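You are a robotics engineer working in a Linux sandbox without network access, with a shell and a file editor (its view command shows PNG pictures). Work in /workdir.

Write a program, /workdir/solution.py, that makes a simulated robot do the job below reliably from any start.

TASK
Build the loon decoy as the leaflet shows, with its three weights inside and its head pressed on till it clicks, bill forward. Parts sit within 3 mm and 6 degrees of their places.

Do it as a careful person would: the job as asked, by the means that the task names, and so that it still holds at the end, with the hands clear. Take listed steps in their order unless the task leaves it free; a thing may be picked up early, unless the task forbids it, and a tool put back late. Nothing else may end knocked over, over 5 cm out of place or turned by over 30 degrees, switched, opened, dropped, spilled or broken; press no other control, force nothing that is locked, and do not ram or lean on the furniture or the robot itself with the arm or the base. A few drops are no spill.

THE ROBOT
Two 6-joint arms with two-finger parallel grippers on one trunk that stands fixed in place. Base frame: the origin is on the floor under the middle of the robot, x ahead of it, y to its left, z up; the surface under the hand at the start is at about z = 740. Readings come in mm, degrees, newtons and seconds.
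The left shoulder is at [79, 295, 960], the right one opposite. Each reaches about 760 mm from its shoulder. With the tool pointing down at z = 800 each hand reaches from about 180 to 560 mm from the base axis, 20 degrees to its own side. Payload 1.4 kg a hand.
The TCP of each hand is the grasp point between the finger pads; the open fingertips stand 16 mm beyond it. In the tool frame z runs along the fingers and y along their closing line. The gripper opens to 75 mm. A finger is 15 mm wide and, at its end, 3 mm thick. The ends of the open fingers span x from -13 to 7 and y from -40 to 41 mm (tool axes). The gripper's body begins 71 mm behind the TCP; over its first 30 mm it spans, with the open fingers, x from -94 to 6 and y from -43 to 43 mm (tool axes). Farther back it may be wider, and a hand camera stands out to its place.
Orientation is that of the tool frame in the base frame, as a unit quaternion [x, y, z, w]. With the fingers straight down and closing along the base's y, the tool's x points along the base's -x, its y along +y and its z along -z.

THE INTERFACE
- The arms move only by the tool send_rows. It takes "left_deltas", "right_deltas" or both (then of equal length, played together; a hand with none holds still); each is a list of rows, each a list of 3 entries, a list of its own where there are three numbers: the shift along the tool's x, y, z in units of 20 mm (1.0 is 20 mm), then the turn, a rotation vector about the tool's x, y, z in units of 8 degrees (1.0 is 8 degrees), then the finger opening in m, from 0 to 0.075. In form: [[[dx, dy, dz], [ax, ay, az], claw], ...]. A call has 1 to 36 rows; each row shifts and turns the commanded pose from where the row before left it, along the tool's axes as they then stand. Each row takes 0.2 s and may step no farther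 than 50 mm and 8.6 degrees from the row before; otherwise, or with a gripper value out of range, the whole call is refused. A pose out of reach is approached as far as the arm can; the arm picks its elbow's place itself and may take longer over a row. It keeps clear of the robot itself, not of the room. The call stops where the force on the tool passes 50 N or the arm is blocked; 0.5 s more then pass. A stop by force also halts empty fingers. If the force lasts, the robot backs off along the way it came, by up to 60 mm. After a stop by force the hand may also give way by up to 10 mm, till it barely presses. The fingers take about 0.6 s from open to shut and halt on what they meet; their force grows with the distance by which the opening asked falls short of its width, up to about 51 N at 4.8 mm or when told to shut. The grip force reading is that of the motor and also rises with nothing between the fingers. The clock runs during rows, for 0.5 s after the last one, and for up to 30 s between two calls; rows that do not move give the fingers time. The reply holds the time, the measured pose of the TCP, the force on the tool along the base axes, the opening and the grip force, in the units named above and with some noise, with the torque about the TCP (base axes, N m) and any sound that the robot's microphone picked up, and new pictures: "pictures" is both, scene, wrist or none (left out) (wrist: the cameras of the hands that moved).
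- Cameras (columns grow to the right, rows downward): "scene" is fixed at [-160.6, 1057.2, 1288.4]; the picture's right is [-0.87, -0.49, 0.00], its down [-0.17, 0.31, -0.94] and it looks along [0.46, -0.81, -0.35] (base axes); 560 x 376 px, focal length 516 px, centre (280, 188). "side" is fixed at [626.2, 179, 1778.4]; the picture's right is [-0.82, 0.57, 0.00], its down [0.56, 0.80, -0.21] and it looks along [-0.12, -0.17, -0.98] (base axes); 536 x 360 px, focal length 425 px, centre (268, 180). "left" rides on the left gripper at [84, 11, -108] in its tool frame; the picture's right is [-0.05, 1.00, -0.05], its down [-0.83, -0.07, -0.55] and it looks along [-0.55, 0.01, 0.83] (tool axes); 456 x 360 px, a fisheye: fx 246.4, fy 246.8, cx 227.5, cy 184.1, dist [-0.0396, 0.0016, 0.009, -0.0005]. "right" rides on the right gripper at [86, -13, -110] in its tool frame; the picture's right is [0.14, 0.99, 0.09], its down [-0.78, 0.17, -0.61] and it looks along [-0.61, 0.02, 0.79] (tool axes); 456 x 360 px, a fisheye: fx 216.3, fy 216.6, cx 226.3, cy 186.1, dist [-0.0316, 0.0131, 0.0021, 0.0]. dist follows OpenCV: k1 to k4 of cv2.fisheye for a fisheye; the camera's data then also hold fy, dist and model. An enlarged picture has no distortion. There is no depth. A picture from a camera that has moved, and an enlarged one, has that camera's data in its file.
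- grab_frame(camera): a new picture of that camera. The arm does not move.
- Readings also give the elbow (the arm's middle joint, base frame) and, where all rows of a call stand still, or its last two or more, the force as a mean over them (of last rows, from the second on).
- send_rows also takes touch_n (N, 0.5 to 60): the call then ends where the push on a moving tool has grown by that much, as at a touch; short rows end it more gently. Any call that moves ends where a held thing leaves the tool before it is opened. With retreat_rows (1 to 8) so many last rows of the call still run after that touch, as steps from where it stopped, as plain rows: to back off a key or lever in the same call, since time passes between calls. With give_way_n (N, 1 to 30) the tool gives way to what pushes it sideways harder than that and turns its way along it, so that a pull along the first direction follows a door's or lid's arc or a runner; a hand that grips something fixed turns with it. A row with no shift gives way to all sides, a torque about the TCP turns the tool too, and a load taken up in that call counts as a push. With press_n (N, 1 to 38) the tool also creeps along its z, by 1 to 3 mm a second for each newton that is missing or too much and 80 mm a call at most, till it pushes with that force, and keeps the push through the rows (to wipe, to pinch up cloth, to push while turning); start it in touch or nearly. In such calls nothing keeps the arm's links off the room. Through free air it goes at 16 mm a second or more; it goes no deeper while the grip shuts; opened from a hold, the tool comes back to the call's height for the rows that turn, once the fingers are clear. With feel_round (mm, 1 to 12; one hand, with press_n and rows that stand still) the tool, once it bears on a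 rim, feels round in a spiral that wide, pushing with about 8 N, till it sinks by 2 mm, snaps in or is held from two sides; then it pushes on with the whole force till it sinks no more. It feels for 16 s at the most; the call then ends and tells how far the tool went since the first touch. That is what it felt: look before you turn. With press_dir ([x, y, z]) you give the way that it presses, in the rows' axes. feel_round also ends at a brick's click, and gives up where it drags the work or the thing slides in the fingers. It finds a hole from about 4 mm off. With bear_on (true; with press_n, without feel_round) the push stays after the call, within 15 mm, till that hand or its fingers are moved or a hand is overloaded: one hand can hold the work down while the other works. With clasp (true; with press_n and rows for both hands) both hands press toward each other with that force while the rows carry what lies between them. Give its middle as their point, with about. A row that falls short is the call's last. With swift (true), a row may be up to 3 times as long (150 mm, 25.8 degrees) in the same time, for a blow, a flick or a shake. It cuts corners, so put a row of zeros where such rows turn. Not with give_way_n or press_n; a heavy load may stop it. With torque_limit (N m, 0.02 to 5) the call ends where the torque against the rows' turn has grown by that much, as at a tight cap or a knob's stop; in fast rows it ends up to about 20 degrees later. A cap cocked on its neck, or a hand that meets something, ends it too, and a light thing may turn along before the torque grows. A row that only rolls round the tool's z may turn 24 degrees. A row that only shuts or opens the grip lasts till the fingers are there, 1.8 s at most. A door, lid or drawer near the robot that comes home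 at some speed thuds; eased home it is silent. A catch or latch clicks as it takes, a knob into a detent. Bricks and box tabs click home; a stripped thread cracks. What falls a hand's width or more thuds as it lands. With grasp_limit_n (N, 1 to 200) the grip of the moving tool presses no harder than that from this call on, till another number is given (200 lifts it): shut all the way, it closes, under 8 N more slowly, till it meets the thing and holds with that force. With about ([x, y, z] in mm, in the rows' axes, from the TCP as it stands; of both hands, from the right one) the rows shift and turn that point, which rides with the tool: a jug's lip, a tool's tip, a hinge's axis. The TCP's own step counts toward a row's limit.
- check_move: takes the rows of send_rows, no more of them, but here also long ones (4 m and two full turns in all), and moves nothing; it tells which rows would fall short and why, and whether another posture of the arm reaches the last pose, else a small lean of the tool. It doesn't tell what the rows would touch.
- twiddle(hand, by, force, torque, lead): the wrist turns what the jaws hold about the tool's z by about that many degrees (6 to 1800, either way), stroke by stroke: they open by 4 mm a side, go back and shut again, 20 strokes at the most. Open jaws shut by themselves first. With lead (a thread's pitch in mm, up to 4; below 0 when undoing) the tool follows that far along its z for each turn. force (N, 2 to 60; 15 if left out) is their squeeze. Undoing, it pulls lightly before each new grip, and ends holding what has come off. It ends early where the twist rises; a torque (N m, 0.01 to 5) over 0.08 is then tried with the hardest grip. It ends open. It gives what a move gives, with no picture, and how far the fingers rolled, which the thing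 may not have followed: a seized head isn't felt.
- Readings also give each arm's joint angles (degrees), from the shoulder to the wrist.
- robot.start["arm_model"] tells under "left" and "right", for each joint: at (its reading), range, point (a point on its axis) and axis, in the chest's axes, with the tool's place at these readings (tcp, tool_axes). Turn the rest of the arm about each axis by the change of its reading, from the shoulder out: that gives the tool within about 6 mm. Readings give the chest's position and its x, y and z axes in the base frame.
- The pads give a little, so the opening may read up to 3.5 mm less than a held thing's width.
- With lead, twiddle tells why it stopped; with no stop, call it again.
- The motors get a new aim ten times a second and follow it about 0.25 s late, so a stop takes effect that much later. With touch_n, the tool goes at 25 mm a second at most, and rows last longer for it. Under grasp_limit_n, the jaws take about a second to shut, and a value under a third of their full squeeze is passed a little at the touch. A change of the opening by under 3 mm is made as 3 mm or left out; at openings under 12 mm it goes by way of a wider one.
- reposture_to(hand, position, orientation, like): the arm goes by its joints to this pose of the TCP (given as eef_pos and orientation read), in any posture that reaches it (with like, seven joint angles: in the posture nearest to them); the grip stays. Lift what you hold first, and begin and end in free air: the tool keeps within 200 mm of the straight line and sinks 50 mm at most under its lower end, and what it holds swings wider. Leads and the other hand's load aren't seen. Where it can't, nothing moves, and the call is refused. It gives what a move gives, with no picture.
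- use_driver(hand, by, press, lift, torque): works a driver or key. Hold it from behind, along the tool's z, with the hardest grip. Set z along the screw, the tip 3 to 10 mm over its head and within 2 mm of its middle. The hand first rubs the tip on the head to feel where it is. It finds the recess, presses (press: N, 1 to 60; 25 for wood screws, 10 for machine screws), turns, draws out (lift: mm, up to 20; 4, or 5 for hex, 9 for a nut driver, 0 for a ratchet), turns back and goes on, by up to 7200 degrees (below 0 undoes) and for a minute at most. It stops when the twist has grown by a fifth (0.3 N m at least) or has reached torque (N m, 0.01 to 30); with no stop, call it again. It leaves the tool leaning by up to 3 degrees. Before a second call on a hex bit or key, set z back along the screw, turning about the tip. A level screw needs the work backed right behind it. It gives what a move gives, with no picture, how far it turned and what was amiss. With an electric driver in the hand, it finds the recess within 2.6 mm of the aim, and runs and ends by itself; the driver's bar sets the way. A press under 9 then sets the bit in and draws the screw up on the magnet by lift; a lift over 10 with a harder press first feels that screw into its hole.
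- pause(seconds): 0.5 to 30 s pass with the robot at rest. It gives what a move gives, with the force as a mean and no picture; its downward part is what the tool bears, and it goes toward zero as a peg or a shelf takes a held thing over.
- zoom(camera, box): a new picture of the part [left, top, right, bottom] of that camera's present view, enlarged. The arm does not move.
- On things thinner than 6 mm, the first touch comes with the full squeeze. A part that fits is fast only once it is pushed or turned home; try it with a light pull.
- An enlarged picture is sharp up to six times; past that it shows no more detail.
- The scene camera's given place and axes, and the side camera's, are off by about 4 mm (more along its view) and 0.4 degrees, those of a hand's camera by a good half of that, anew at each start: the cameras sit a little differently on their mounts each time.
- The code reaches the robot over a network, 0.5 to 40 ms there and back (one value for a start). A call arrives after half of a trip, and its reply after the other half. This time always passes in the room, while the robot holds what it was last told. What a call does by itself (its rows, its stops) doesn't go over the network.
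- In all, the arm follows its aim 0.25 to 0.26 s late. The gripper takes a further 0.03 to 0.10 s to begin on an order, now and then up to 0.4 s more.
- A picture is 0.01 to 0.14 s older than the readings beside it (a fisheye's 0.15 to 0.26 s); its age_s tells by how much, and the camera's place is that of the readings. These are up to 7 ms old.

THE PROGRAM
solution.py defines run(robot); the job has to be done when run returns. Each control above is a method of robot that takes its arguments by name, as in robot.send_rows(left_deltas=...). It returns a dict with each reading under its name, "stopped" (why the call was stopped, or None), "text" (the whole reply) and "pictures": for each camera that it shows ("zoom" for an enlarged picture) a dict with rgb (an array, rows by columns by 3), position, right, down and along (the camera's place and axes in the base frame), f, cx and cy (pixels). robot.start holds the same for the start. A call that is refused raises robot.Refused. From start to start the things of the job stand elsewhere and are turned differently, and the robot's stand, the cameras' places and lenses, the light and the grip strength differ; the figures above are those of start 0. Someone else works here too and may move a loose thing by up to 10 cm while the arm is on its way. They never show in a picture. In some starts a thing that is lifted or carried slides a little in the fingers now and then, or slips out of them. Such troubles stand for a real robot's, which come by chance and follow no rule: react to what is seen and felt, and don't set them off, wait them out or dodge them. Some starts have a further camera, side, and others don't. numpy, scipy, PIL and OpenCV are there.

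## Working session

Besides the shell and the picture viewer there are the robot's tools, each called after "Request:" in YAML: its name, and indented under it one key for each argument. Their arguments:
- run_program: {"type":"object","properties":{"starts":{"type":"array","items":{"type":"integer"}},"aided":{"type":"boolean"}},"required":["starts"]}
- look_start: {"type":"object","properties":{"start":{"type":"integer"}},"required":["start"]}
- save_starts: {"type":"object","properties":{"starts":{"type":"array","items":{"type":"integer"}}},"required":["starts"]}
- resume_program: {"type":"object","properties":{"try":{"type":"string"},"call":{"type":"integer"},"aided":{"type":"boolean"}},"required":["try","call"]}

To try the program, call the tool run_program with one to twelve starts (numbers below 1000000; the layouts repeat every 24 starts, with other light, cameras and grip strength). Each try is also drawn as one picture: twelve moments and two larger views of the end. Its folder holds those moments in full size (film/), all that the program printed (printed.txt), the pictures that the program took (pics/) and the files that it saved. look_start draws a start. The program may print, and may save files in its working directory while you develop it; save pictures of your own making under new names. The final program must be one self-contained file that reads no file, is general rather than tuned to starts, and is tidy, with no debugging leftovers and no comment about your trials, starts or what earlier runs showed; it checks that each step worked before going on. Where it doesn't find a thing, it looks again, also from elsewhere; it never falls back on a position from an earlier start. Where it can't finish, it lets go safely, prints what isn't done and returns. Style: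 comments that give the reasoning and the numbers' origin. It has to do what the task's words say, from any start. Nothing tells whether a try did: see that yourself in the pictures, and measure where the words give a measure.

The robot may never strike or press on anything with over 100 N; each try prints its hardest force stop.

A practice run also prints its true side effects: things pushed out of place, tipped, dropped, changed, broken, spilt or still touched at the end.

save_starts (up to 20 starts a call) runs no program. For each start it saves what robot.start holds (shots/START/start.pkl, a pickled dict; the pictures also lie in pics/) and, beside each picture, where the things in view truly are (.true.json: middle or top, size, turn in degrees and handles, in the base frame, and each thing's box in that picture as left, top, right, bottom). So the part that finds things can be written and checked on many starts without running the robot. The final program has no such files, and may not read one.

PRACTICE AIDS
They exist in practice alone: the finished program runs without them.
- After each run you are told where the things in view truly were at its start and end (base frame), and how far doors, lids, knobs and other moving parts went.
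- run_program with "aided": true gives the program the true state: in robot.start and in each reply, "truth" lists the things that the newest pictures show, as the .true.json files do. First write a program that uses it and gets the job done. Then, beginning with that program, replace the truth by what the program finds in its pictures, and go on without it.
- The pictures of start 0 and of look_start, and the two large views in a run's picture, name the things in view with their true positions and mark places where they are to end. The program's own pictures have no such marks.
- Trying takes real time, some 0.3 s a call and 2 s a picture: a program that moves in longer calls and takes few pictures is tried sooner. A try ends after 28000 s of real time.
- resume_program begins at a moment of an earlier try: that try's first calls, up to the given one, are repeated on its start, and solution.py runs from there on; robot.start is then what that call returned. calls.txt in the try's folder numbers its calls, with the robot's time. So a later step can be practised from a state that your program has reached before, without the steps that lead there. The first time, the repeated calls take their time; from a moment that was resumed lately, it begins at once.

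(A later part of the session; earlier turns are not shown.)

```bash
cd /workdir && cat src/10_*.py src/20_*.py src/30_*.py
```

```text
import functools
import itertools

import cv2
import numpy as np
from numpy.lib.stride_tricks import sliding_window_view
from scipy import ndimage
from scipy.spatial import ConvexHull
from scipy.spatial.transform import Rotation

# ---------------------------------------------------------------------------
# Geometry. Lengths are in mm; a pose is a 4 x 4 matrix.
# ---------------------------------------------------------------------------
X, Y, Z = np.eye(3)
inv = np.linalg.inv


def norm(v):
    return np.linalg.norm(v, axis=-1)


def unit(v):
    v = np.asarray(v, float)
    return v / np.maximum(norm(v), 1e-12)[..., None]


def dot(a, b):
    return np.sum(a * b, axis=-1)


def rot(vector):
    return Rotation.from_rotvec(vector).as_matrix()


def rotvec(R):
    return Rotation.from_matrix(R).as_rotvec()


def pose(R=np.eye(3), p=(0, 0, 0)):
    """A pose, or a stack of poses, from rotations and positions."""
    R, p = np.asarray(R, float), np.asarray(p, float)
    T = np.zeros(np.broadcast_shapes(R.shape[:-2], p.shape[:-1]) + (4, 4))
    T[..., :3, :3], T[..., :3, 3], T[..., 3, 3] = R, p, 1
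    return T


def turn(axis, degrees):
    return pose(rot(np.multiply.outer(np.radians(degrees), axis)))


def shift(p):
    return pose(p=p)


def apply(T, points):
    return points @ T[:3, :3].T + T[:3, 3]


def spin(v, axis, angle):
    """Vectors v turned about a unit axis by angles in radians."""
    c, s = np.cos(angle)[..., None], np.sin(angle)[..., None]
    return v * c + np.cross(axis, v) * s + axis * dot(axis, v)[..., None] * (1 - c)


def angle_about(axis, a, b):
    return np.arctan2(dot(axis, np.cross(a, b)), dot(a, b) - dot(a, axis) * dot(b, axis))


def degrees_between(a, b):
    return np.degrees(np.arccos(np.clip(dot(unit(a), unit(b)), -1, 1)))


def nudged(T, step, pivot):
    """T after a step (shift, rotation vector) given in T's own axes about a pivot of its own."""
    R = rot(step[3:])
    return T @ pose(R, step[:3] + pivot - R @ pivot)


def step_between(A, B, pivot):
    """The step that nudged() needs to get from A to B."""
    M = inv(A) @ B
    return np.r_[apply(M, pivot) - pivot, rotvec(M[:3, :3])]


def between(A, B, share):
    """The pose, or poses, at this share of the straight way from A to B."""
    way, swing = (B - A)[:3, 3], rotvec(A[:3, :3].T @ B[:3, :3])
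    return pose(A[:3, :3] @ rot(np.multiply.outer(share, swing)),
                A[:3, 3] + np.multiply.outer(share, way))


def sigmas_of(mm, degrees):
    return np.r_[np.broadcast_to(mm, 3), np.broadcast_to(degrees, 3)]


def spread(mm, degrees, axes=np.eye(3)):
    """Covariance of a step, from standard deviations along and about the columns of axes."""
    both = np.kron(np.eye(2), axes)
    return both @ np.diag(sigmas_of(mm, np.radians(degrees)) ** 2) @ both.T


# ---------------------------------------------------------------------------
# Shapes: convex solids, whose outlines show in a picture, and rims (edges on a face).
# ---------------------------------------------------------------------------
# How the inside of an edge looks against its outside.
DARK, CHECKED, PALE, SHADED, STEEL = range(5)


class Solid:
    """Its outline is known well enough to be traced only above the height known_from."""

    def __init__(self, points, tone, known_from=-np.inf):
        self.points, self.tone, self.known_from = np.asarray(points, float), tone, known_from
        self.traced = self.points[:, 2].max() > known_from
        self.planes = np.unique(ConvexHull(self.points).equations.round(4), axis=0)
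        self.centre = (self.points.min(0) + self.points.max(0)) / 2
        self.radius = norm(self.points - self.centre).max()

    def outline(self, eye):
        """Indices of the points on the outline seen from eye, clockwise in the picture."""
        ahead = unit(self.centre - eye)
        right = unit(np.cross(ahead, X if abs(ahead[0]) < 0.8 else Y))
        q = (self.points - eye) @ np.array([right, np.cross(ahead, right), ahead]).T
        flat = 1000 * q[:, :2] / np.maximum(q[:, 2:], 1)
        return cv2.convexHull(flat.astype(np.float32), returnPoints=False)[:, 0]

    def entry(self, eye, rays, grow):
        """Distance at which unit rays from eye enter the solid grown by some mm; inf on a miss."""
        out = np.full(len(rays), np.inf)
        near = norm(np.cross(rays, self.centre - eye)) < self.radius + grow
        if near.any():
            rate = rays[near] @ self.planes[:, :3].T
            t = (grow - self.planes @ np.r_[eye, 1]) / np.where(rate == 0, 1e-9, rate)
            first = np.where(rate < 0, t, 0).max(1)
            out[near] = np.where(first < np.where(rate >= 0, t, np.inf).min(1), first, np.inf)
        return out

    def distance(self, points):
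        """About how far points lie outside the solid; below zero inside."""
        return (points @ self.planes[:, :3].T + self.planes[:, 3]).max(-1)


class Rim:
    known_from = -np.inf

    def __init__(self, points, tone, normal=Z):
        self.points, self.tone, self.normal = np.asarray(points, float), tone, normal

    def outline(self, eye):
        """As Solid.outline; a rim seen at a grazing angle or from behind has none."""
        sight = unit(eye - self.points.mean(0))
        if dot(sight, self.normal) < 0.25:
            return np.zeros(0, int)
        winding = np.cross(self.points, np.roll(self.points, -1, 0)).sum(0)
        return np.arange(len(self.points))[::-1 if dot(winding, sight) > 0 else 1]


class Shape:
    """A thing's solids and rims; its true edges lie within tolerance mm of theirs."""

    def __init__(self, solids, rims=(), tolerance=0.45):
        self.solids, self.rims, self.tolerance = list(solids), list(rims), tolerance
        self.points = np.vstack([s.points for s in self.solids])
        self.centre = (self.points.min(0) + self.points.max(0)) / 2
        self.radius = norm(self.points - self.centre).max()

    def moved(self, T):
        return Shape([Solid(apply(T, s.points), s.tone, s.known_from) for s in self.solids],
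                     [Rim(apply(T, r.points), r.tone, unit(T[:3, :3] @ r.normal))
                      for r in self.rims])

    def __add__(self, other):
        return Shape(self.solids + other.solids, self.rims + other.rims, tolerance=0.8)


def circle(r, z, x=0.0, y=0.0, n=24):
    a = np.arange(n) * 2 * np.pi / n
    return np.c_[x + r * np.cos(a), y + r * np.sin(a), np.full(n, float(z))]


def lathe(profile, x=0.0, y=0.0, n=24):
    """Points of an upright turned body, from (radius, height) pairs."""
    return np.vstack([circle(r, z, x, y, n) for r, z in profile])


def oval(z, length, width, power, taper=0.0, n=48):
    """A superellipse with these half axes, narrower toward +x by taper."""
    c, s, _ = circle(1, 0, n=n).T
    x = np.sign(c) * np.abs(c) ** (2 / power)
    y = np.sign(s) * np.abs(s) ** (2 / power) * (1 - taper * x)
    return np.c_[length * x, width * y, np.full(n, float(z))]


def box(xs, ys, zs):
    return np.array(list(itertools.product(xs, ys, zs)), float)


# The kit's dimensions, measured from enlarged pictures of its parts. In each part's frame x runs
# aft and z up from the face on which it is to sit.
DECK = 41.0
WELLS = (-36.0, 2.0, 40.0)
WELL_DEPTH = 12.8
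NECK = -95.0


def make_hull():
    deck = oval(DECK, 134.9, 56.7, 2.34, 0.13)
    belly = [oval(z, a, b, 2.34, 0.13) for z, a, b in ((0, 95, 41), (12, 124, 52), (25, 133, 55))]
    small = [(4, DECK), (4, DECK + 15.8), (2.3, DECK + 17.8)]
    pegs = [lathe(small, x, y, 12) for x, y in
            ((-30, 36.6), (-30, -36.6), (35, 36.6), (35, -36.6), (87, 0), (112, 0))]
    pegs.append(lathe([(5.9, DECK), (5.9, DECK + 33.4), (3.6, DECK + 36)], NECK, 0, 16))
    body = Solid(np.vstack(belly + [deck]), PALE, DECK - 0.5)
    return Shape([body] + [Solid(peg, SHADED) for peg in pegs],
                 [Rim(circle(11.4, DECK, x), SHADED) for x in WELLS])


def make_wing(side):
    """side is the sign of y on the curved edge; the flat edge faces the hull's middle."""
    x, y = np.array([(-80.5, 3.1), (-80.5, 8.7), (-79, 13.7), (-74, 19.6), (-66, 26.4), (-55, 29.4),
                     (-40, 31.8), (-22, 32), (0, 31.1), (20, 28.7), (40, 25.2), (60, 18),
                     (72, 12.2), (81.7, 4.7), (81.7, 2.6), (70, 1.5), (50, 0), (-55, 0),
                     (-70, 1.2)]).T
    layers = [np.c_[x * long + aft, side * (y * wide - 16.5), np.full(len(x), z)]
              for z, long, aft, wide in ((0, 1, 0, 1), (14.3, 1, 0, 1), (19.9, 0.97, -0.2, 0.88),
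                                         (24.3, 0.85, -1.7, 0.56))]
    return Shape([Solid(np.vstack(layers), CHECKED)],
                 [Rim(circle(4.4, 24.1, hole, -2.9 * side), SHADED) for hole in (-44.9, 20.1)])


def make_back():
    layers = ((0, 68.8, 20.6), (20.2, 68.8, 20.6), (35, 59.7, 20.8), (41, 50.9, 17.9),
              (45.1, 37.6, 12))
    return Shape([Solid(np.vstack([oval(*layer, 6.5) for layer in layers]), CHECKED)])


def make_tail():
    sections = ((-36.8, 18.45, 0.9, 22.3), (-35.9, 19.35, 0, 23.2), (9.2, 19.35, 0, 18.8),
                (40.5, 6.2, 11.5, 19.8), (41.4, 5.3, 12.4, 18.9))
    points = [box([x], [a - w, w - a], [low + b, high - b])
              for x, w, low, high in sections for a, b in ((0, 0.9), (0.9, 0))]
    return Shape([Solid(np.vstack(points), DARK)],
                 [Rim(circle(4.45, 22.7, -23.2), SHADED), Rim(circle(4.45, 21.4, 1.8), SHADED)])


def make_head():
    a = np.radians(np.arange(-80, 81, 16))
    skull = lathe(zip(np.cos(a), np.sin(a)), n=20)[:, ::-1] * [33.4, 19, 19.7] + [-8.9, 0, 50.2]
    bill = lathe([(9.1, -34), (5.9, -60), (1.1, -86.7)], n=12)[:, ::-1] + [0, 0, 47.9]
    neck = lathe([(19.1, 0), (19.1, 20.3), (15.3, 48)], n=32)
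    return Shape([Solid(p, DARK) for p in (neck, skull, bill)], [Rim(circle(6.5, 0), SHADED, -Z)])


SHAPES = {
    "hull": make_hull(), "wing+": make_wing(1), "wing-": make_wing(-1), "back": make_back(),
    "tail": make_tail(), "head": make_head(),
    "weight": Shape([Solid(lathe([(8.5, 0), (11, 2.5), (11, 24.3), (8.5, 27)]), STEEL)],
                    [Rim(circle(8.5, 27), STEEL), Rim(circle(8.5, 0), STEEL, -Z)]),
    "collar": Shape([Solid(lathe([(22.6, 0), (22.6, 16)], n=36), STEEL)],
                    [Rim(circle(22.6, 16, n=36), PALE), Rim(circle(6.45, 16), SHADED)]),
}


# The robot's own stand in the base frame, with 8 mm to spare.
STAND = Shape([Solid(box((-200, 168), (-443, 443), (700, 868)), DARK)])

# Sections of the finger on the tool's +y side, from its tip: z, x from, x to, y from, y to.
FINGER = ((14.6, -3.9, 6.9, 0, 2.3), (1, -15.8, 7, 0, 4.3), (-23.6, -37.7, 7.5, 1.35, 9.9),
          (-52, -58, 9.8, 2, 25), (-62, -94, 9.8, 2, 27))


@functools.lru_cache(None)
def fingers(opening):
    """Both fingers in the tool's frame. Only their lower halves are known well enough to trace."""
    solids = []
    for side in (1, -1):
        sections = [box((x0, x1), (opening / 2 + y0, opening / 2 + y1), [z]) * [1, side, 1]
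                    for z, x0, x1, y0, y1 in FINGER]
        solids += [Solid(np.vstack(sections[i:i + 2]), DARK, -23.5) for i in range(4)]
    return Shape(solids + [Solid(box((-94, 6), (-50, 50), (-170, -60)), DARK, 0)])


def hand_points(opening):
    """Points on the hand and its camera, in the tool's frame, to keep clear of things."""
    table = np.array(FINGER)
    points = []
    for z in (16, 11, 6, 1, -5, -11, -17, -24, -33, -42, -52):
        _, x0, x1, y0, y1 = (np.interp(-z, -table[:, 0], column) for column in table.T)
        xs = np.linspace(x0, x1, int((x1 - x0) / 11) + 2)
        points.append(box(xs, opening / 2 + np.array([y0, y1]), [z]))
    points.append(box((-94, -76), opening / 2 + np.array([2, 25]), [-54]))
    points.append(box(np.linspace(-90, 6, 6), (10, 30, 50), [-66]))
    points.append(box((78, 106), (0, 25), (-102, -130)))
    points.append([(43, 0, -50), (64, 0, -80)])  # the camera's line of sight
    points.append(box((-80, -44, -8), (0, 36), (-120, -190)))
    points = np.vstack(points)
    return np.vstack([points, points * [1, -1, 1]])


# ---------------------------------------------------------------------------
# Fitting a shape to a picture. Poses here are in the camera's frame.
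# ---------------------------------------------------------------------------
BORDER = 64  # pixels of padding round a map of slopes


class View:
    """A picture with its camera."""

    def __init__(self, picture):
        self.picture = picture
        self.rgb = cv2.GaussianBlur(np.asarray(picture["rgb"], np.float32), (0, 0), 0.7)
        self.size = np.array(self.rgb.shape[1::-1])
        axes = np.array([picture["right"], picture["down"], picture["along"]]).T
        self.pose = pose(rot(rotvec(axes)), picture["position"])
        self.f = np.array([picture["f"], picture.get("fy", picture["f"])])
        self.middle = np.array([picture["cx"], picture["cy"]])
        self.dist = picture["dist"] if picture.get("model") == "fisheye" else None
        self.slopes = functools.lru_cache(None)(self.find_slopes)

    def project(self, points):
        """Pixel indices (column, row) of points in the camera's frame."""
        if self.dist is None:
            return points[..., :2] / np.maximum(points[..., 2:], 1) * self.f + self.middle
        angle = np.arctan2(norm(points[..., :2]), points[..., 2])
        bent = angle * np.polyval(np.r_[self.dist[::-1], 1], angle ** 2)
        return unit(points[..., :2]) * bent[..., None] * self.f + self.middle - 0.5

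    def shows(self, points, margin=3):
        uv = self.project(points)
        inside = np.all((uv > margin) & (uv < self.size - 1 - margin), axis=-1)
        # A fisheye's corners are black beyond about 63 degrees off its axis.
        return inside & (unit(points)[..., 2] > 0.46)

    def scale(self, point):
        """Pixels per mm at a point in the camera's frame."""
        return self.f[0] / (max(point[2], 1) if self.dist is None else norm(point))

    def sample(self, image, points):
        """The values that an image of this view has at a grid of points."""
        return cv2.remap(image, self.project(points).astype(np.float32), None, cv2.INTER_LINEAR,
                         borderMode=cv2.BORDER_REPLICATE)

    def cover(self, others):
        """A mask of the pixels that shapes hide, given as (shape, pose), and of the corners."""
        rim = self.project(circle(1.9, 1, n=72))
        mask = cv2.fillPoly(np.ones(self.size[::-1], np.uint8), [rim.astype(np.int32)], 0)
        for shape, T in others:
            for solid in shape.solids:
                loop = apply(T, solid.points[solid.outline(inv(T)[:3, 3])])
                loop = np.linspace(loop, np.roll(loop, -1, 0), 12, axis=1).reshape(-1, 3)
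                if unit(loop)[:, 2].min() > -0.8 and loop[:, 2].max() > 0:
                    cv2.fillPoly(mask, [np.rint(self.project(loop)).astype(np.int32)], 1)
        return cv2.dilate(mask, np.ones((7, 7), np.uint8))

    def without(self, others):
        """This view with those shapes painted over in the colours round them."""
        rgb = cv2.inpaint(np.uint8(self.picture["rgb"]), self.cover(others), 3, cv2.INPAINT_TELEA)
        return View(dict(self.picture, rgb=rgb))

    def find_slopes(self, shrink, spots):
        """Relative colour gradients of the shrunk picture, as it is and without its light spots."""
        small = cv2.resize(self.rgb, None, fx=shrink, fy=shrink, interpolation=cv2.INTER_AREA)
        disc = cv2.getStructuringElement(cv2.MORPH_ELLIPSE, (spots, spots))
        both = []
        for image in (small, cv2.morphologyEx(small, cv2.MORPH_OPEN, disc)):
            image = cv2.GaussianBlur(image, (0, 0), 0.8)
            level = 3.2 * (cv2.dilate(image, np.ones((5, 5), np.uint8)) + 12)
            both.append(np.stack([cv2.Sobel(image, -1, *d) / level for d in ((1, 0), (0, 1))], 2))
        return np.pad(both, [(0, 0)] + [(BORDER, BORDER)] * 2 + [(0, 0)] * 2)


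class Trace:
    """Samples along those edges of a shape that should be visible, with their picture normals.

    others lists (shape, pose) of the things that may hide them or stand behind them.
    """

    def __init__(self, view, shape, T, others=(), pixels=3.0):
        eye = inv(T)[:3, 3]
        self.scale = view.scale(apply(T, shape.centre))
        self.spacing = pixels / self.scale
        lines = [s for s in shape.solids if s.traced] + shape.rims
        points, ahead, owner = [], [], []
        for k, line in enumerate(lines):
            loop = line.points[line.outline(eye)]
            if len(loop):
                loop = np.vstack([loop, loop[:1]])
                seen = unit(loop - eye) * norm(shape.centre - eye)
                run = np.r_[0, np.cumsum(norm(np.diff(seen, axis=0)))]
                at = np.arange(self.spacing / 2, run[-1], self.spacing)
                for store, where in ((points, at), (ahead, at + 0.02 * self.spacing)):
                    store.append(np.array([np.interp(where, run, c) for c in loop.T]).T)
                owner += [k] * len(at)
        self.points, self.owner = np.vstack(points), np.array(owner, int)
        self.tone = np.array([line.tone for line in lines])[self.owner]
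        seen = apply(T, self.points)
        self.uv = view.project(seen)
        along = unit(view.project(apply(T, np.vstack(ahead))) - self.uv)
        self.normal = np.c_[along[:, 1], -along[:, 0]]

        # An edge is of no use where it is hidden, or dark against something dark.
        rays, depth = unit(seen), norm(seen)
        self.visible = self.points[:, 2] > np.array([line.known_from for line in lines])[self.owner]
        for other, pose_, grow in [(shape, T, -0.1)] + [(s, P, 1.2) for s, P in others]:
            other_eye, other_rays = inv(pose_)[:3, 3], rays @ pose_[:3, :3]
            for solid in other.solids:
                test = self.owner != (lines.index(solid) if grow < 0 and solid.traced else -1)
                entry = np.full(len(rays), np.inf)
                entry[test] = solid.entry(other_eye, other_rays[test], grow)
                self.visible &= entry > depth - 2.5
                if solid.tone in (DARK, CHECKED):
                    self.visible &= np.isinf(entry) | (self.tone > CHECKED)
            if grow < 0:
                self.whole = max(self.visible.sum(), 1)
        self.visible &= view.shows(seen)

    def responses(self, view, reach):
        """Edge contrast along each sample's normal, in half pixels out to +-reach."""
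        offsets = np.arange(-2 * reach - 2, 2 * reach + 3) / 2
        at = (self.uv[:, None] + self.normal[:, None] * offsets[:, None]).astype(np.float32)
        ribbon = cv2.remap(view.rgb, at, None, cv2.INTER_LINEAR, borderMode=cv2.BORDER_REPLICATE)
        # White checks and stripes are under 9 mm long: wipe them out along the edge.
        for k in np.unique(self.owner[self.tone == CHECKED]):
            rows = self.owner == k
            size = int(10 / self.spacing) + 1
            ribbon[rows] = ndimage.grey_opening(ribbon[rows], size=(size, 1, 1), mode="wrap")
        change = ribbon[:, 4:] - ribbon[:, :-4]
        level = ndimage.maximum_filter1d(ribbon, 15, axis=1)[:, 2:-2] + 12
        response = np.zeros(change.shape[:2])
        for tone in np.unique(self.tone):
            response[self.tone == tone] = contrast((change / level)[self.tone == tone], tone)
        return offsets[2:-2], response


def contrast(change, tone):
    """Edge strength (1 is a clear edge) from the relative outward change of red, green, blue.

    Dark parts stand out from wood and hull in red; the pale ones stand out from wood in blue.
    Steel mirrors its surroundings, so any change counts.
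    """
    if tone == STEEL:
        return norm(change) / 0.2
    if tone in (DARK, CHECKED):
        return change[..., 0] / 0.25
    return change[..., 2] / (0.15 if tone == SHADED else -0.15)


class Fit:
    """A shape's pose from its edges, starting at T, with a prior (mean, covariance of a step).

    support is the share of the visible edge that was found, shown the share of the whole edge
    that is visible, and weight the information that the picture gives about a step from pose.
    """

    def __init__(self, view, shape, T, prior, others=(), reaches=(8, 4, 2)):
        mean, stiffness = prior[0], inv(prior[1])
        self.pose, self.support, self.shown, self.weight = T, 0.0, 0.0, np.zeros((6, 6))
        for reach in reaches:
            trace = self.trace = Trace(view, shape, self.pose, others)
            use = trace.visible
            if use.sum() < 10:
                self.support, self.found = 0.0, np.zeros(use.sum())
                return
            offset, strength = peaks(*trace.responses(view, reach))
            offset, strength = offset[use], np.clip(strength[use], 0, 1) ** 2
            points, uv, normal = trace.points[use], trace.uv[use], trace.normal[use]

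            def across(P):
                return dot(view.project(apply(P, points)) - uv, normal)

            J = np.array([across(nudged(self.pose, 1e-4 * e, shape.centre))
                          for e in np.eye(6)]).T / 1e-4
            # Each sample pulls toward the edges near it; "near" shrinks from round to round.
            for sigma in np.geomspace(reach / 2, max(reach / 5, 0.5), 5):
                miss = offset - across(self.pose)[:, None]
                pull = strength * np.exp(-0.5 * (miss / sigma) ** 2)
                pull /= pull.sum(1, keepdims=True) + 0.15
                # Neighbouring samples err together, so each counts as good to 2 sigma only.
                self.weight = (J.T * pull.sum(1)) @ J / (2 * sigma) ** 2
                push = J.T @ dot(pull, miss) / (2 * sigma) ** 2
                push += stiffness @ step_between(self.pose, mean, shape.centre)
                step = np.linalg.solve(self.weight + stiffness, push)
                self.pose = nudged(self.pose, step, shape.centre)
            miss = offset - across(self.pose)[:, None]
            close = np.abs(miss) < max(0.9, shape.tolerance * trace.scale)
            self.found = (np.clip(4 * strength, 0, 1) * close).max(1)
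            self.support, self.shown = self.found.mean(), use.sum() / trace.whole


def peaks(offsets, response, count=4):
    """Places and heights of the highest local maxima of each row."""
    before, here, after = response[:, :-2], response[:, 1:-1], response[:, 2:]
    height = np.where((here > before) & (here >= after) & (here > 0), here, 0)
    place = offsets[1:-1] + 0.25 * np.clip(
        (after - before) / np.maximum(2 * here - before - after, 1e-6), -1, 1)
    best = np.argsort(-height, axis=1)[:, :count]
    return np.take_along_axis(place, best, 1), np.take_along_axis(height, best, 1)


def slide(view, shape, guesses, mm, others=()):
    """Slides each guessed pose up to mm across the picture to where its edges match best.

    Returns (score, pose) pairs, best first. The picture is shrunk so that the search is coarse.
    """
    centre = apply(guesses[0], shape.centre)
    scale = view.scale(centre)
    shrink = 1.5 ** min(0, round(np.log(np.clip(28 / shape.radius, 0.42, 1.3) / scale) / 0.4))
    n = min(int(mm * scale * shrink) + 1, BORDER - 1)
    windows = sliding_window_view(view.slopes(shrink, int(10 * scale * shrink) | 1),
                                  (2 * n + 1, 2 * n + 1), axis=(1, 2))
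    nearness = 1 - 0.05 * (np.mgrid[-n:n + 1, -n:n + 1] ** 2).sum(0) / n ** 2
    sideways = np.linalg.svd(centre[None])[2][1:]
    per_mm = view.project(centre + sideways) - view.project(centre)
    out = []
    for T in guesses:
        trace = Trace(view, shape, T, others, pixels=3 / shrink)
        score = np.zeros(nearness.shape)
        for tone in np.unique(trace.tone[trace.visible]):
            use = trace.visible & (trace.tone == tone)
            u, v = np.rint((trace.uv[use] + 0.5) * shrink - 0.5).astype(int).T + BORDER - n
            dx, dy = windows[int(tone == CHECKED), v, u].transpose(1, 0, 3, 4, 2)
            nx, ny = trace.normal[use].T.astype(np.float32)[:, :, None, None, None]
            across, along = contrast(dx * nx + dy * ny, tone), contrast(dy * nx - dx * ny, tone)
            score += np.clip(across - np.abs(along), 0, 1).sum(0)
        score *= nearness / max(trace.visible.sum(), 0.4 * trace.whole)
        row, column = np.unravel_index(score.argmax(), score.shape)
        move = np.linalg.solve(per_mm.T, (np.array([column, row]) - n) / shrink) @ sideways
        out.append((score.max(), shift(move) @ T))
    return sorted(out, key=lambda pair: -pair[0])
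```

```bash
cd /workdir && cat src/40_*.py src/50_*.py src/55_*.py
```

```text
# ---------------------------------------------------------------------------
# An arm's kinematics: a turret, three parallel joints, the wrist's yaw and the roll.
# ---------------------------------------------------------------------------
class Chain:
    def __init__(self, start, side):
        model, real = start["arm_model"][side], [0, 1, 3, 4, 5, 6]  # the third joint is fixed
        chest = pose(np.array(start["chest axes"]).T, start["chest position"])
        self.at, self.range = np.array(model["at"])[real], np.array(model["range"])[real]
        self.point = apply(chest, np.array(model["point"])[real])
        self.axis = unit(np.array(model["axis"])[real] @ chest[:3, :3].T)
        self.home = chest @ pose(np.array(model["tool_axes"]).T, model["tcp"])
        self.home[:3, :3] = rot(rotvec(self.home[:3, :3]))
        self.wrist = self.point[5] + self.axis[5] * dot(self.point[4] - self.point[5], self.axis[5])

    def forward(self, joints):
        """The tool's pose at these joint angles (degrees)."""
        T = np.eye(4)
        for point, axis, change in zip(self.point, self.axis, np.moveaxis(joints - self.at, -1, 0)):
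            R = turn(axis, change)[..., :3, :3]
            T = T @ pose(R, point - R @ point)
        return T @ self.home

    def inverse(self, T):
        """Joint angles for tool poses, and by how many mm the arm could still stretch there."""
        p, a, level = self.point, self.axis, self.axis[1]
        change = T[..., :3, :3] @ self.home[:3, :3].T
        wrist = T[..., :3, 3] + change @ (self.wrist - self.home[:3, 3]) - p[0]
        turret = angle_about(a[0], self.wrist - p[0], wrist)

        # With the turret turned back, the wrist's three angles follow from the tool's axes.
        wrist = p[0] + spin(wrist, a[0], -turret)
        roll_axis, yaw_axis = (spin(change @ a[i], a[0], -turret) for i in (5, 4))
        yaw = np.arcsin(np.clip(dot(level, roll_axis), -1, 1)) - np.arcsin(dot(level, a[5]))
        yaw = yaw * np.sign(dot(level, np.cross(a[4], a[5])))
        pitch = angle_about(level, spin(a[5], a[4], yaw), roll_axis)
        roll = angle_about(a[5], a[4], spin(spin(yaw_axis, level, -pitch), a[4], -yaw))

        # Upper arm and forearm form a triangle with the line from shoulder to wrist.
        line = wrist + spin(p[3] - self.wrist, level, pitch) - p[1]
        upper, fore = p[2] - p[1], p[3] - p[2]
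        bend = angle_about(level, upper, fore)
        cosine = (dot(line, line) - dot(upper, upper) - dot(fore, fore)) / 2 / norm(upper) / norm(fore)
        elbow = np.sign(bend) * np.arccos(np.clip(cosine, -1, 1)) - bend
        shoulder = angle_about(level, upper + spin(fore, level, elbow), line)
        angles = np.stack([turret, shoulder, elbow, pitch - shoulder - elbow, yaw, roll], -1)
        middle = self.range.mean(1)
        joints = (self.at + np.degrees(angles) - middle + 180) % 360 - 180 + middle
        return joints, norm(upper) + norm(fore) - norm(line)

    def slack(self, joints, stretch):
        """How far the arm is from its nearest limit, in degrees of a joint or mm of stretch."""
        room = np.minimum(joints - self.range[:, 0], self.range[:, 1] - joints).min(-1)
        return np.minimum(room, stretch)


# ---------------------------------------------------------------------------
# What is known: one Kalman filter holds the arms' errors, the table's height and the places of
# the things. Every look at a thing that lies flat on the table thus also calibrates the arm.
# ---------------------------------------------------------------------------
class Estimate:
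    def __init__(self):
        self.x, self.covariance = np.zeros(0), np.zeros((0, 0))

    def add(self, values, sigmas):
        """Takes on new unknowns and returns their slots."""
        slots = len(self.x) + np.arange(len(sigmas))
        self.x = np.pad(self.x, (0, len(slots)))
        self.covariance = np.pad(self.covariance, (0, len(slots)))
        self.reset(slots, values, sigmas)
        return slots

    def reset(self, slots, values, sigmas):
        self.x[slots] = values
        self.covariance[slots] = self.covariance[:, slots] = 0
        self.covariance[slots, slots] = np.square(sigmas)

    def fade(self, slots, kept, sigmas):
        """Keeps only a share of what is known of errors that change by themselves."""
        self.x[slots] *= kept
        self.covariance[slots] *= kept
        self.covariance[:, slots] *= kept
        self.covariance[slots, slots] += (1 - kept ** 2) * np.square(sigmas)

    def slopes(self, predict, slots, pivot):
        """How the pose that predict() gives changes with each unknown."""
        mean, H = predict(), np.zeros((6, len(self.x)))
        for slot in slots:
            self.x[slot] += 0.01
            H[:, slot] = step_between(mean, predict(), pivot) / 0.01
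            self.x[slot] -= 0.01
        return H

    def update(self, H, prior, step, weight):
        """Takes in a fit that ended a step away from its prior, with the picture's weight."""
        link = self.covariance @ H.T
        self.x += link @ np.linalg.solve(prior, step)
        self.covariance -= link @ weight @ inv(np.eye(6) + prior @ weight) @ link.T
        self.covariance = (self.covariance + self.covariance.T) / 2


class Setback(Exception):
    """A step didn't work; it can be tried again after a new look."""


# How much an arm's errors change with its posture: six joints (degrees) and a shift (mm).
PLAY = [0.15, 0.15, 0.25, 0.5, 0.5, 0.5, 0.8, 0.8, 0.8]


class Arm:
    """One arm with its hand. It takes true poses and turns them into what its motors read."""

    def __init__(self, robot, side, estimate):
        self.robot, self.side, self.estimate = robot, side, estimate
        self.chain = Chain(robot.start, side)
        # Unknown are the joints' offsets and the hand's shift, their play, and the camera's shift.
        self.slots = estimate.add(0, [0.7, 0.7, 1.2, 3, 2, 2, 3, 3, 5] + PLAY + [2.5, 2.5, 3])
        self.sounds = ""
        self.read(robot.start)
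        self.opening, self.last_look = 75.0, self.joints
        self.mount = inv(self.reading) @ View(robot.start["pictures"][side]).pose

    def read(self, reply):
        self.reply = reply
        self.reading = pose(Rotation.from_quat(reply[self.side + "_orientation"]).as_matrix(),
                            reply[self.side + "_eef_pos"])
        self.joints = self.chain.inverse(self.reading)[0]
        self.width = reply[self.side + "_grip_width"]
        self.force = np.array(reply[self.side + "_wrist_force"])
        self.sounds += " ".join(line for line in reply["text"].split("\n") if "heard" in line)

    def errors(self):
        """The joints' offsets, and a shift that leaves the hand's first place nearly as read."""
        offsets, moved = np.split(self.estimate.x[self.slots[:18]].reshape(2, 9).sum(0), [6])
        swung = self.chain.forward(self.chain.at + offsets) - self.chain.home
        return offsets, moved - swung[:3, 3]

    def pose_at(self, joints):
        offsets, moved = self.errors()
        return shift(moved) @ self.chain.forward(joints + offsets)

    @property
    def pose(self):
        return self.pose_at(self.joints)

    @property
    def camera(self):
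        """The camera's pose in the tool's frame."""
        return shift(self.estimate.x[self.slots[18:]]) @ self.mount

    def solve(self, T):
        """The joint readings that give true tool poses T, and their slack."""
        offsets, moved = self.errors()
        joints, stretch = self.chain.inverse(shift(-moved) @ T)
        return joints - offsets, self.chain.slack(joints - offsets, stretch)

    def follow(self, path, rest=0, **options):
        """Goes through a list of joint readings, then rests some rows. True unless it was stopped.

        Rows add to the commanded pose and the path starts at the measured one, so each move also
        makes up for the way by which the soft joints had fallen short.
        """
        poses = self.chain.forward(np.vstack([self.joints, *path]))
        rows = []
        for step in inv(poses[:-1]) @ poses[1:]:
            swing = rotvec(step[:3, :3])
            count = int(max(norm(step[:3, 3]) / 45, np.degrees(norm(swing)) / 8)) + 1
            rows += [[(step[:3, 3] @ rot(swing * k / count) / count / 20).tolist(),
                      (np.degrees(swing) / count / 8).tolist()] for k in range(count)]
        rows = [row + [self.opening / 1000] for row in rows + [[[0, 0, 0], [0, 0, 0]]] * rest]
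        for first in range(0, len(rows), 36):
            self.read(self.robot.send_rows(**{self.side + "_deltas": rows[first:first + 36]},
                                           **options))
            if self.reply["stopped"]:
                return False
        return True

    def move(self, T, pace=20, rest=0, **options):
        """Goes straight to T, at pace mm a row."""
        step = step_between(self.pose, T, np.zeros(3))
        count = int(max(norm(step[:3]), 200 * norm(step[3:])) / pace) + 1
        line = between(self.pose, T, np.arange(1, count + 1) / count)
        return self.follow(self.solve(line)[0], rest, **options)

    def settle(self, T, mm=0.7):
        """Closes in on T. The joints stick and then jump, so corrections are made only in part."""
        for share in (1, 0.7, 0.7, 0.6, 0.6, 0.5, 0.5):
            if norm((T - self.pose)[:3, 3]) < mm:
                break
            if not self.move(between(self.pose, T, share)):
                raise Setback("the arm was stopped: " + self.reply["stopped"])

    def grip(self, opening):
        """Sets the opening. The fingers may start 0.5 s late, and then need 0.6 s."""
        self.opening = float(np.clip(opening, 0, 75))
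        self.follow([], rest=3)

    def look(self):
        """A picture from the hand, after a rest because the pictures lag behind the readings."""
        self.follow([], rest=1, pictures="wrist")
        kept = 0.97 * np.exp(-norm(self.joints - self.last_look) / 60)
        self.estimate.fade(self.slots[9:18], kept, PLAY)
        self.last_look = self.joints
        return View(self.reply["pictures"][self.side])

    def zoom(self, view, points):
        """An enlarged picture of these points of the camera's frame."""
        uv = np.clip(view.project(points), 0, view.size)
        half = np.maximum(np.ptp(uv, axis=0) / 2 + 12, 30)
        middle = (uv.min(0) + uv.max(0)) / 2
        area = np.clip([middle - half, middle + half], 0, view.size).ravel()
        return View(self.robot.zoom(camera=self.side, box=area.tolist())["pictures"]["zoom"])


# ---------------------------------------------------------------------------
# The kit: how each part may lie, where it belongs and how it can be held.
# ---------------------------------------------------------------------------
DOWN = turn(Y, 180)  # the tool pointing down, with its camera toward -x
PAD = shift([0, 0, 10])  # the middle of the pads' ends in the tool's frame
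ROUND = 15  # the period that stands for a round part with two equal ends


def lying(shape, up):
    """The pose of a shape that lies on the origin with this direction of its own up."""
    up = unit(up)
    T = turn(unit(np.cross(up, Z) + 1e-9 * X), degrees_between(up, Z))
    points = apply(T, shape.points)
    low, high = points.min(0), points.max(0)
    return shift(-np.r_[(low + high)[:2] / 2, low[2]]) @ T


def pinches(xs, zs, yaws=(0, 180), tilts=range(-25, 56, 5), frame=np.eye(4)):
    """Tool poses in a part's frame with the pads at (x, 0, z) of frame, and how awkward each is.

    A tilt lowers the camera's side. A grasp is best deep and in the middle.
    """
    x, z, yaw, tilt = np.array(list(itertools.product(xs, zs, yaws, tilts)), float).T
    tools = inv(frame) @ shift(np.c_[x, 0 * x, z]) @ turn(Z, yaw) @ turn(Y, -tilt) @ DOWN @ inv(PAD)
    return list(zip(tools, 0.2 * np.abs(x - x.mean()) + 2 * (z - z.min())))


class Kind:
    """A kind of part.

    ups lists its directions that may be up when it lies free, the usual one first; it looks the
    same after a turn by period degrees. It is width mm thick where it is held, and meets its peg
    or well entry mm above its seat. When it has fallen over, it is held at these xs from its
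    middle, this deep under its top.
    """

    def __init__(self, name, ups, period, width=0, entry=0, grasps=(), xs=(), depths=()):
        self.name, self.shape = name, SHAPES[name]
        self.rests = [lying(self.shape, up) for up in ups]
        self.period, self.width, self.entry = period, width, entry
        for rest, depth in zip(self.rests[1:], depths):
            top = apply(rest, self.shape.points)[:, 2].max()
            grasps = grasps + pinches(rest[0, 0] * np.array(xs), [top - depth], frame=rest)
        self.grasps, self.awkward = (np.array([grasp[i] for grasp in grasps]) for i in (0, 1))
        self.dark = self.shape.solids[0].tone in (DARK, CHECKED)
        self.alike = turn(Z, np.arange(0, 360, period))
        if period == ROUND:
            over = shift(2 * self.shape.centre) @ turn(X, 180)
            self.alike = np.concatenate([self.alike, over @ self.alike])


HULL = Kind("hull", [Z], 360)
WINGS = [Kind(name, [Z, side * Y, -Z, -side * Y], 360, 32, 18,
              pinches((-40, -25, -10, 5), (9.5, 12.5)), (-30, -12, 6), (14, 10, 12))
         for name, side in (("wing+", 1), ("wing-", -1))]
WEIGHT = Kind("weight", [Z, X], ROUND, 22, WELL_DEPTH,
              pinches([0], (18, 21.5), [0], range(-60, 66, 5)))
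TAIL = Kind("tail", [Z, Y, -Y, [-0.06, 0, -1], X], 360, 38.7, 18,
            pinches((-22, -12, -2), (10, 13, 16)), [-13], (14, 14, 11, 40))
BACK = Kind("back", [Z, Y, -Z], 180, 41.4, 25,
            pinches((-30, -15, 0, 15, 30), (30, 32.5), [0]), (-19, 19), (19, 18))
COLLAR = Kind("collar", [Z, X], ROUND, 44, 36, pinches([0], (9.5, 12.5), [0], range(-60, 66, 5)))
HEAD = Kind("head", [[0.215, 0.976, 0.035], [0.215, -0.976, 0.035], Z], 360, 38, 20,
            pinches([0], [16]) + pinches([0], [11], (78, 68, -68, -78), range(-110, -34, 5))
            + pinches([0], [11], (-102, 102), range(85, 136, 5)))

# The leaflet's steps after the hull, with each part's seat in the hull's frame.
STEPS = ([(WINGS[0], (14.6, 39.1, DECK)), (WINGS[1], (14.6, -39.1, DECK))]
         + [(WEIGHT, (x, 0, DECK - WELL_DEPTH)) for x in WELLS]
         + [(TAIL, (110.6, 0, DECK)), (BACK, (2, 0, DECK)), (COLLAR, (NECK, 0, DECK)),
            (HEAD, (NECK, 0, DECK + 16))])
```

```bash
cd /workdir && cat src/60_*.py
```

```text
# ---------------------------------------------------------------------------
# The things on the table, and how they are found and followed.
# ---------------------------------------------------------------------------
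class Table:
    def __init__(self, estimate):
        self.estimate, self.slots = estimate, estimate.add(740, [7])

    @property
    def pose(self):
        return shift(Z * self.estimate.x[self.slots])


class Thing:
    """A part. Its pose is told from its carrier: table, arm or decoy; None while it is lost."""

    def __init__(self, kind, estimate):
        self.kind, self.shape, self.estimate = kind, kind.shape, estimate
        self.slots, self.carrier, self.last_place = estimate.add(0, np.zeros(6)), None, None

    def put(self, carrier, T, mm, degrees):
        self.carrier, self.nominal = carrier, T
        self.estimate.reset(self.slots, 0, np.zeros(6))
        self.doubt(mm, degrees)

    def doubt(self, mm, degrees):
        self.estimate.covariance[self.slots, self.slots] += sigmas_of(mm, degrees) ** 2

    @property
    def local(self):
        moved, turned = np.split(self.estimate.x[self.slots], 2)
        return pose(rot(np.radians(turned)) @ self.nominal[:3, :3], self.nominal[:3, 3] + moved)

    @property
    def pose(self):
        return self.carrier.pose @ self.local


class Sighting(Fit):
    """A fit of a thing in a picture from an arm's hand, up to mm from where it is expected.

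    moved holds the mm and degrees by which the thing may have been disturbed since it was seen.
    """

    def __init__(self, world, arm, view, thing, mm=0, turns=(0,), moved=(0, 0)):
        def predict():
            return inv(arm.pose @ arm.camera) @ thing.pose

        self.estimate, self.thing, self.moved = world.estimate, thing, moved
        shape, mean = thing.shape, predict()
        slots = np.unique(np.r_[arm.slots, thing.slots, thing.carrier.slots, world.table.slots])
        self.slopes = self.estimate.slopes(predict, slots, shape.centre)
        extra = self.slopes[:, thing.slots] * sigmas_of(*moved)
        # A shape's size is known to a percent or so, and so is the distance that it tells.
        extra = np.c_[extra, np.r_[0.006 * (inv(mean)[:3, 3] - shape.centre), 0, 0, 0]]
        self.prior = (self.slopes @ self.estimate.covariance @ self.slopes.T + extra @ extra.T
                      + spread(0.3, 0.25))
        others, guess = world.others(arm, thing), mean
        if mm:
            # A held thing swings about the fingers' closing line, any other about the upright.
            axis = thing.local[1, :3] if thing.carrier is arm else thing.pose[2, :3]
            guesses = mean @ shift(shape.centre) @ turn(axis, np.array(turns)) @ shift(-shape.centre)
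            guess = slide(view, shape, guesses, mm, others)[0][1]
        super().__init__(view, shape, guess, (mean, self.prior), others, (6, 4, 2, 2))
        self.step = step_between(mean, self.pose, shape.centre)
        self.surprise = np.sqrt(self.step @ np.linalg.solve(self.prior, self.step))

    def accept(self):
        self.thing.doubt(*self.moved)
        self.estimate.update(self.slopes, self.prior, self.step, self.weight)


# The share of a thing's edges that shows when it is clearly or only faintly there.
CLEAR, FAINT = 0.78, 0.53

# A grid over all of the table that the arms reach.
CELL = 5.0
GRID = np.moveaxis(np.mgrid[120:860:CELL, -760:700:CELL, 0:1], 0, -1)[:, :, 0]
FLAT = np.array([1, 1, 0.005]), np.array([0.03, 0.03, 1])  # how a thing on the table can be off


def scan_table(view, table, hiding):
    """Which cells of the grid a picture shows, and which of them haven't the colour of the wood."""
    points = apply(table, GRID)
    valid = view.shows(points) & (view.sample(view.cover(hiding), points) == 0)
    valid &= dot(unit(points), table[:3, 2]) < -0.5
    wood = valid & np.all(np.abs(GRID[..., :2] - (420, -50)) < (230, 450), axis=-1)
    if wood.sum() < 300:
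        return np.zeros((2,) + valid.shape, bool)
    red, green, blue = np.moveaxis(view.sample(view.rgb, points) + 8, -1, 0)
    dark, cool, pale = (c - np.median(c[wood]) for c in (-np.log(red), green / red, blue / red))
    return valid, valid & ((dark > 0.9) | (cool > 0.18) | (pale > 0.19))


class World:
    def __init__(self, robot):
        self.estimate = Estimate()
        self.table = Table(self.estimate)
        self.arms = [Arm(robot, side, self.estimate) for side in ("left", "right")]
        self.decoy = Thing(HULL, self.estimate)
        self.things = [self.decoy] + [Thing(kind, self.estimate) for kind, _ in STEPS]
        self.fingertips = Thing(HULL, self.estimate)
        self.overviews, self.missed = [], []
        self.clutter = np.full(GRID.shape[:2], -99.0)

    def known(self, but=None):
        return [thing for thing in self.things if thing.carrier and thing is not but]

    def others(self, arm, but=None):
        """The hand and the known things, as (shape, pose in the frame of the hand's camera)."""
        eye = inv(arm.pose @ arm.camera)
        hand = [] if but is self.fingertips else [(fingers(round(arm.width)), inv(arm.camera))]
        return hand + [(STAND, eye)] + [(thing.shape, eye @ thing.pose) for thing in self.known(but)]

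    def blobs(self, view, eye, foreign, kind):
        """Places amid bare table that are darker or paler than their surroundings, as kind is."""
        points = apply(eye, GRID + apply(kind.rests[0], kind.shape.centre) * Z)
        red, _, blue = np.moveaxis(np.log(view.sample(view.rgb, points) + 8), -1, 0)
        sign = -cv2.erode(red, np.ones((3, 3))) if kind.dark else blue - red
        size = min(kind.shape.radius / 3, 14 if kind.dark else 35) / CELL
        blob = ndimage.gaussian_filter(sign, size) - ndimage.gaussian_filter(sign, 2.5 * size)
        steep = dot(unit(points), eye[:3, 2]) < -0.6
        top = (blob == ndimage.maximum_filter(blob, 7)) & view.shows(points) & steep
        top &= blob > (0.06 if kind.dark else 0.02)
        top &= ndimage.uniform_filter(1.0 * foreign, int((2 * kind.shape.radius + 50) / CELL)) < 0.6
        return GRID[top][np.argsort(-blob[top])][:int(3 + 400 / kind.shape.radius)]

    def candidates(self, arm, view, thing, rests):
        """Fits of a lost thing to places where it may be lying, the likeliest first."""
        kind, shape = thing.kind, thing.shape
        others, eye = self.others(arm), inv(arm.pose @ arm.camera) @ self.table.pose
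        bare, slid, fits = view.without(others), [], []
        for place in self.blobs(bare, eye, scan_table(view, eye, others)[1], kind):
            for rest in rests:
                period = kind.period if abs(rest[2, 2]) > 0.9 else 360
                yaws = np.arange(0, period, 10 if shape.radius > 70 else 15)
                slid += slide(bare, shape, eye @ shift(place) @ turn(Z, yaws) @ rest,
                              min(shape.radius * 0.7, 55))[:3]
        for score, T in sorted(slid, key=lambda pair: -pair[0])[:8 * len(rests)]:
            if score > 0.2:
                loose = spread([20, 20, 12], [2, 2, 10], (inv(T) @ eye)[:3, :3])
                fits.append(Fit(view, shape, T, (T, loose), others, (4, 3, 2)))
        fits = [fit for fit in fits if fit.support > 0.6 and fit.shown > 0.5]
        return sorted(fits, key=lambda fit: -fit.support)

    def search(self, arm, any_way_up):
        """Looks for the lost things in a picture from where the hand is, the biggest first."""
        view = arm.look()
        self.overviews.append((arm, arm.joints, view))
        self.glance(arm, view, 45)
        lost = [thing for thing in self.things if not thing.carrier]
        for kind in sorted({thing.kind for thing in lost}, key=lambda k: (-k.shape.radius, k.name)):
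            wanted, tried = [thing for thing in lost if thing.kind is kind], []
            shape, most = wanted[0].shape, len(wanted) + 2
            for fit in self.candidates(arm, view, wanted[0], kind.rests[:None if any_way_up else 1]):
                place = apply(fit.pose, shape.centre)
                close_up = next((v for p, v in tried if norm(p - place) < 12), None)
                if wanted and not close_up and len(tried) < most:
                    close_up = arm.zoom(view, apply(fit.pose, shape.points))
                    tried.append((place, close_up))
                if wanted and close_up and self.identify(arm, close_up, wanted[0], fit.pose):
                    wanted.pop(0)

    def lay(self, thing, T, mm, degrees, sight=Z):
        """Takes a thing to lie on the table, about as in T but moved along a line of sight."""
        T = inv(self.table.pose) @ T
        T, rest = max(itertools.product(T @ thing.kind.alike, thing.kind.rests),
                      key=lambda pair: dot(pair[0][2, :3], pair[1][2, :3]))
        flat = turn(Z, np.degrees(rotvec(T[:3, :3] @ rest[:3, :3].T)[2])) @ rest
        way = apply(T, thing.shape.centre) - apply(flat, thing.shape.centre)
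        thing.put(self.table, shift(way - sight * way[2] / sight[2]) @ flat,
                  mm * FLAT[0], degrees * FLAT[1])

    def identify(self, arm, view, thing, T):
        """Takes a candidate for the thing if an enlarged picture bears it out."""
        camera = arm.pose @ arm.camera
        self.lay(thing, camera @ T, 50, 10, camera[:3, :3] @ apply(T, thing.shape.centre))
        seen = Sighting(self, arm, view, thing, 6)
        if seen.support > CLEAR - 0.12 * (thing is self.decoy) and seen.shown > 0.5 and seen.surprise < 4.5:
            seen.accept()
        else:
            thing.carrier = None
        return bool(thing.carrier)

    def match(self, arm, view, thing, mm):
        """The best sighting of a known thing near its place, with a score."""
        if thing.carrier is arm:
            turns, moved = range(-40, 41, 5), ((10, 1, 10), (3, 14, 3))
        else:
            turns, moved = range(-24, 25, 4), (15 * FLAT[0], 12 * FLAT[1])
        # It is where it was, or the arm is further off than thought, or it has moved. The less
        # likely cases have to fit better.
        best, score = None, 0
        for case, handicap in (((), 0), ((mm, turns), 0.03), ((mm, turns, moved), 0.1)):
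            if score < CLEAR:
                seen = Sighting(self, arm, view, thing, *case)
                if seen.support - handicap > score and seen.surprise < 5:
                    best, score = seen, seen.support - handicap
        return best, score

    def track(self, arm, view, thing, mm=25, closely=True):
        """Corrects a known thing's pose by a picture. False if it isn't seen near its place."""
        best, score = self.match(arm, view, thing, mm)
        points = apply(inv(arm.pose @ arm.camera) @ thing.pose, thing.shape.points)
        small = view.shows(points).all() and np.ptp(view.project(points), axis=0).max() < 170
        if closely and small and score < CLEAR:
            best, score = max((best, score), self.match(arm, arm.zoom(view, points), thing, 8),
                              key=lambda pair: pair[1])
        if score > FAINT:
            best.accept()
        return score > FAINT

    def glance(self, arm, view, mm=25, but=None):
        """Follows the things that lie in plain view, and notes those that have gone."""
        for thing in self.known(but):
            T = inv(arm.pose @ arm.camera) @ thing.pose
            centre = apply(T, thing.shape.centre)
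            if thing.carrier is self.table and view.shows(centre) and norm(centre) < 520:
                trace = Trace(view, thing.shape, T, self.others(arm, thing))
                if trace.visible.sum() > max(0.7 * trace.whole, 45):
                    near = norm(centre) < 280
                    if not self.track(arm, view, thing, mm, near) and near:
                        self.lose(thing)

    def lose(self, thing):
        thing.last_place, thing.carrier = thing.pose[:3, 3], None
        self.missed.append(thing)

    def calibrate(self, arm, view):
        """Finds the camera's true place on the hand from the fingers in its picture."""
        self.fingertips.shape = fingers(round(arm.width, 1))
        self.fingertips.put(arm, np.eye(4), 0.3, 0)
        seen = Sighting(self, arm, view, self.fingertips, 8)
        if seen.support > 0.75 and seen.shown > 0.5:
            seen.accept()

    def map_clutter(self):
        """Maps how far (mm) each place lies inside what is neither bare table nor a known part."""
        odd, seen = np.zeros((2,) + GRID.shape[:2])
        for arm, joints, view in self.overviews:
            eye = inv(arm.pose_at(joints) @ arm.camera)
            hiding = [(fingers(0), inv(arm.camera)), (STAND, eye)]
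            hiding += [(thing.shape, eye @ thing.pose) for thing in self.known()]
            valid, foreign = scan_table(view, eye @ self.table.pose, hiding)
            odd, seen = odd + foreign, seen + valid
        filled = ndimage.binary_opening((odd > 0) & (2 * odd >= seen), np.ones((2, 2)))
        self.clutter = CELL * (ndimage.distance_transform_edt(filled)
                               - ndimage.distance_transform_edt(~filled))
```

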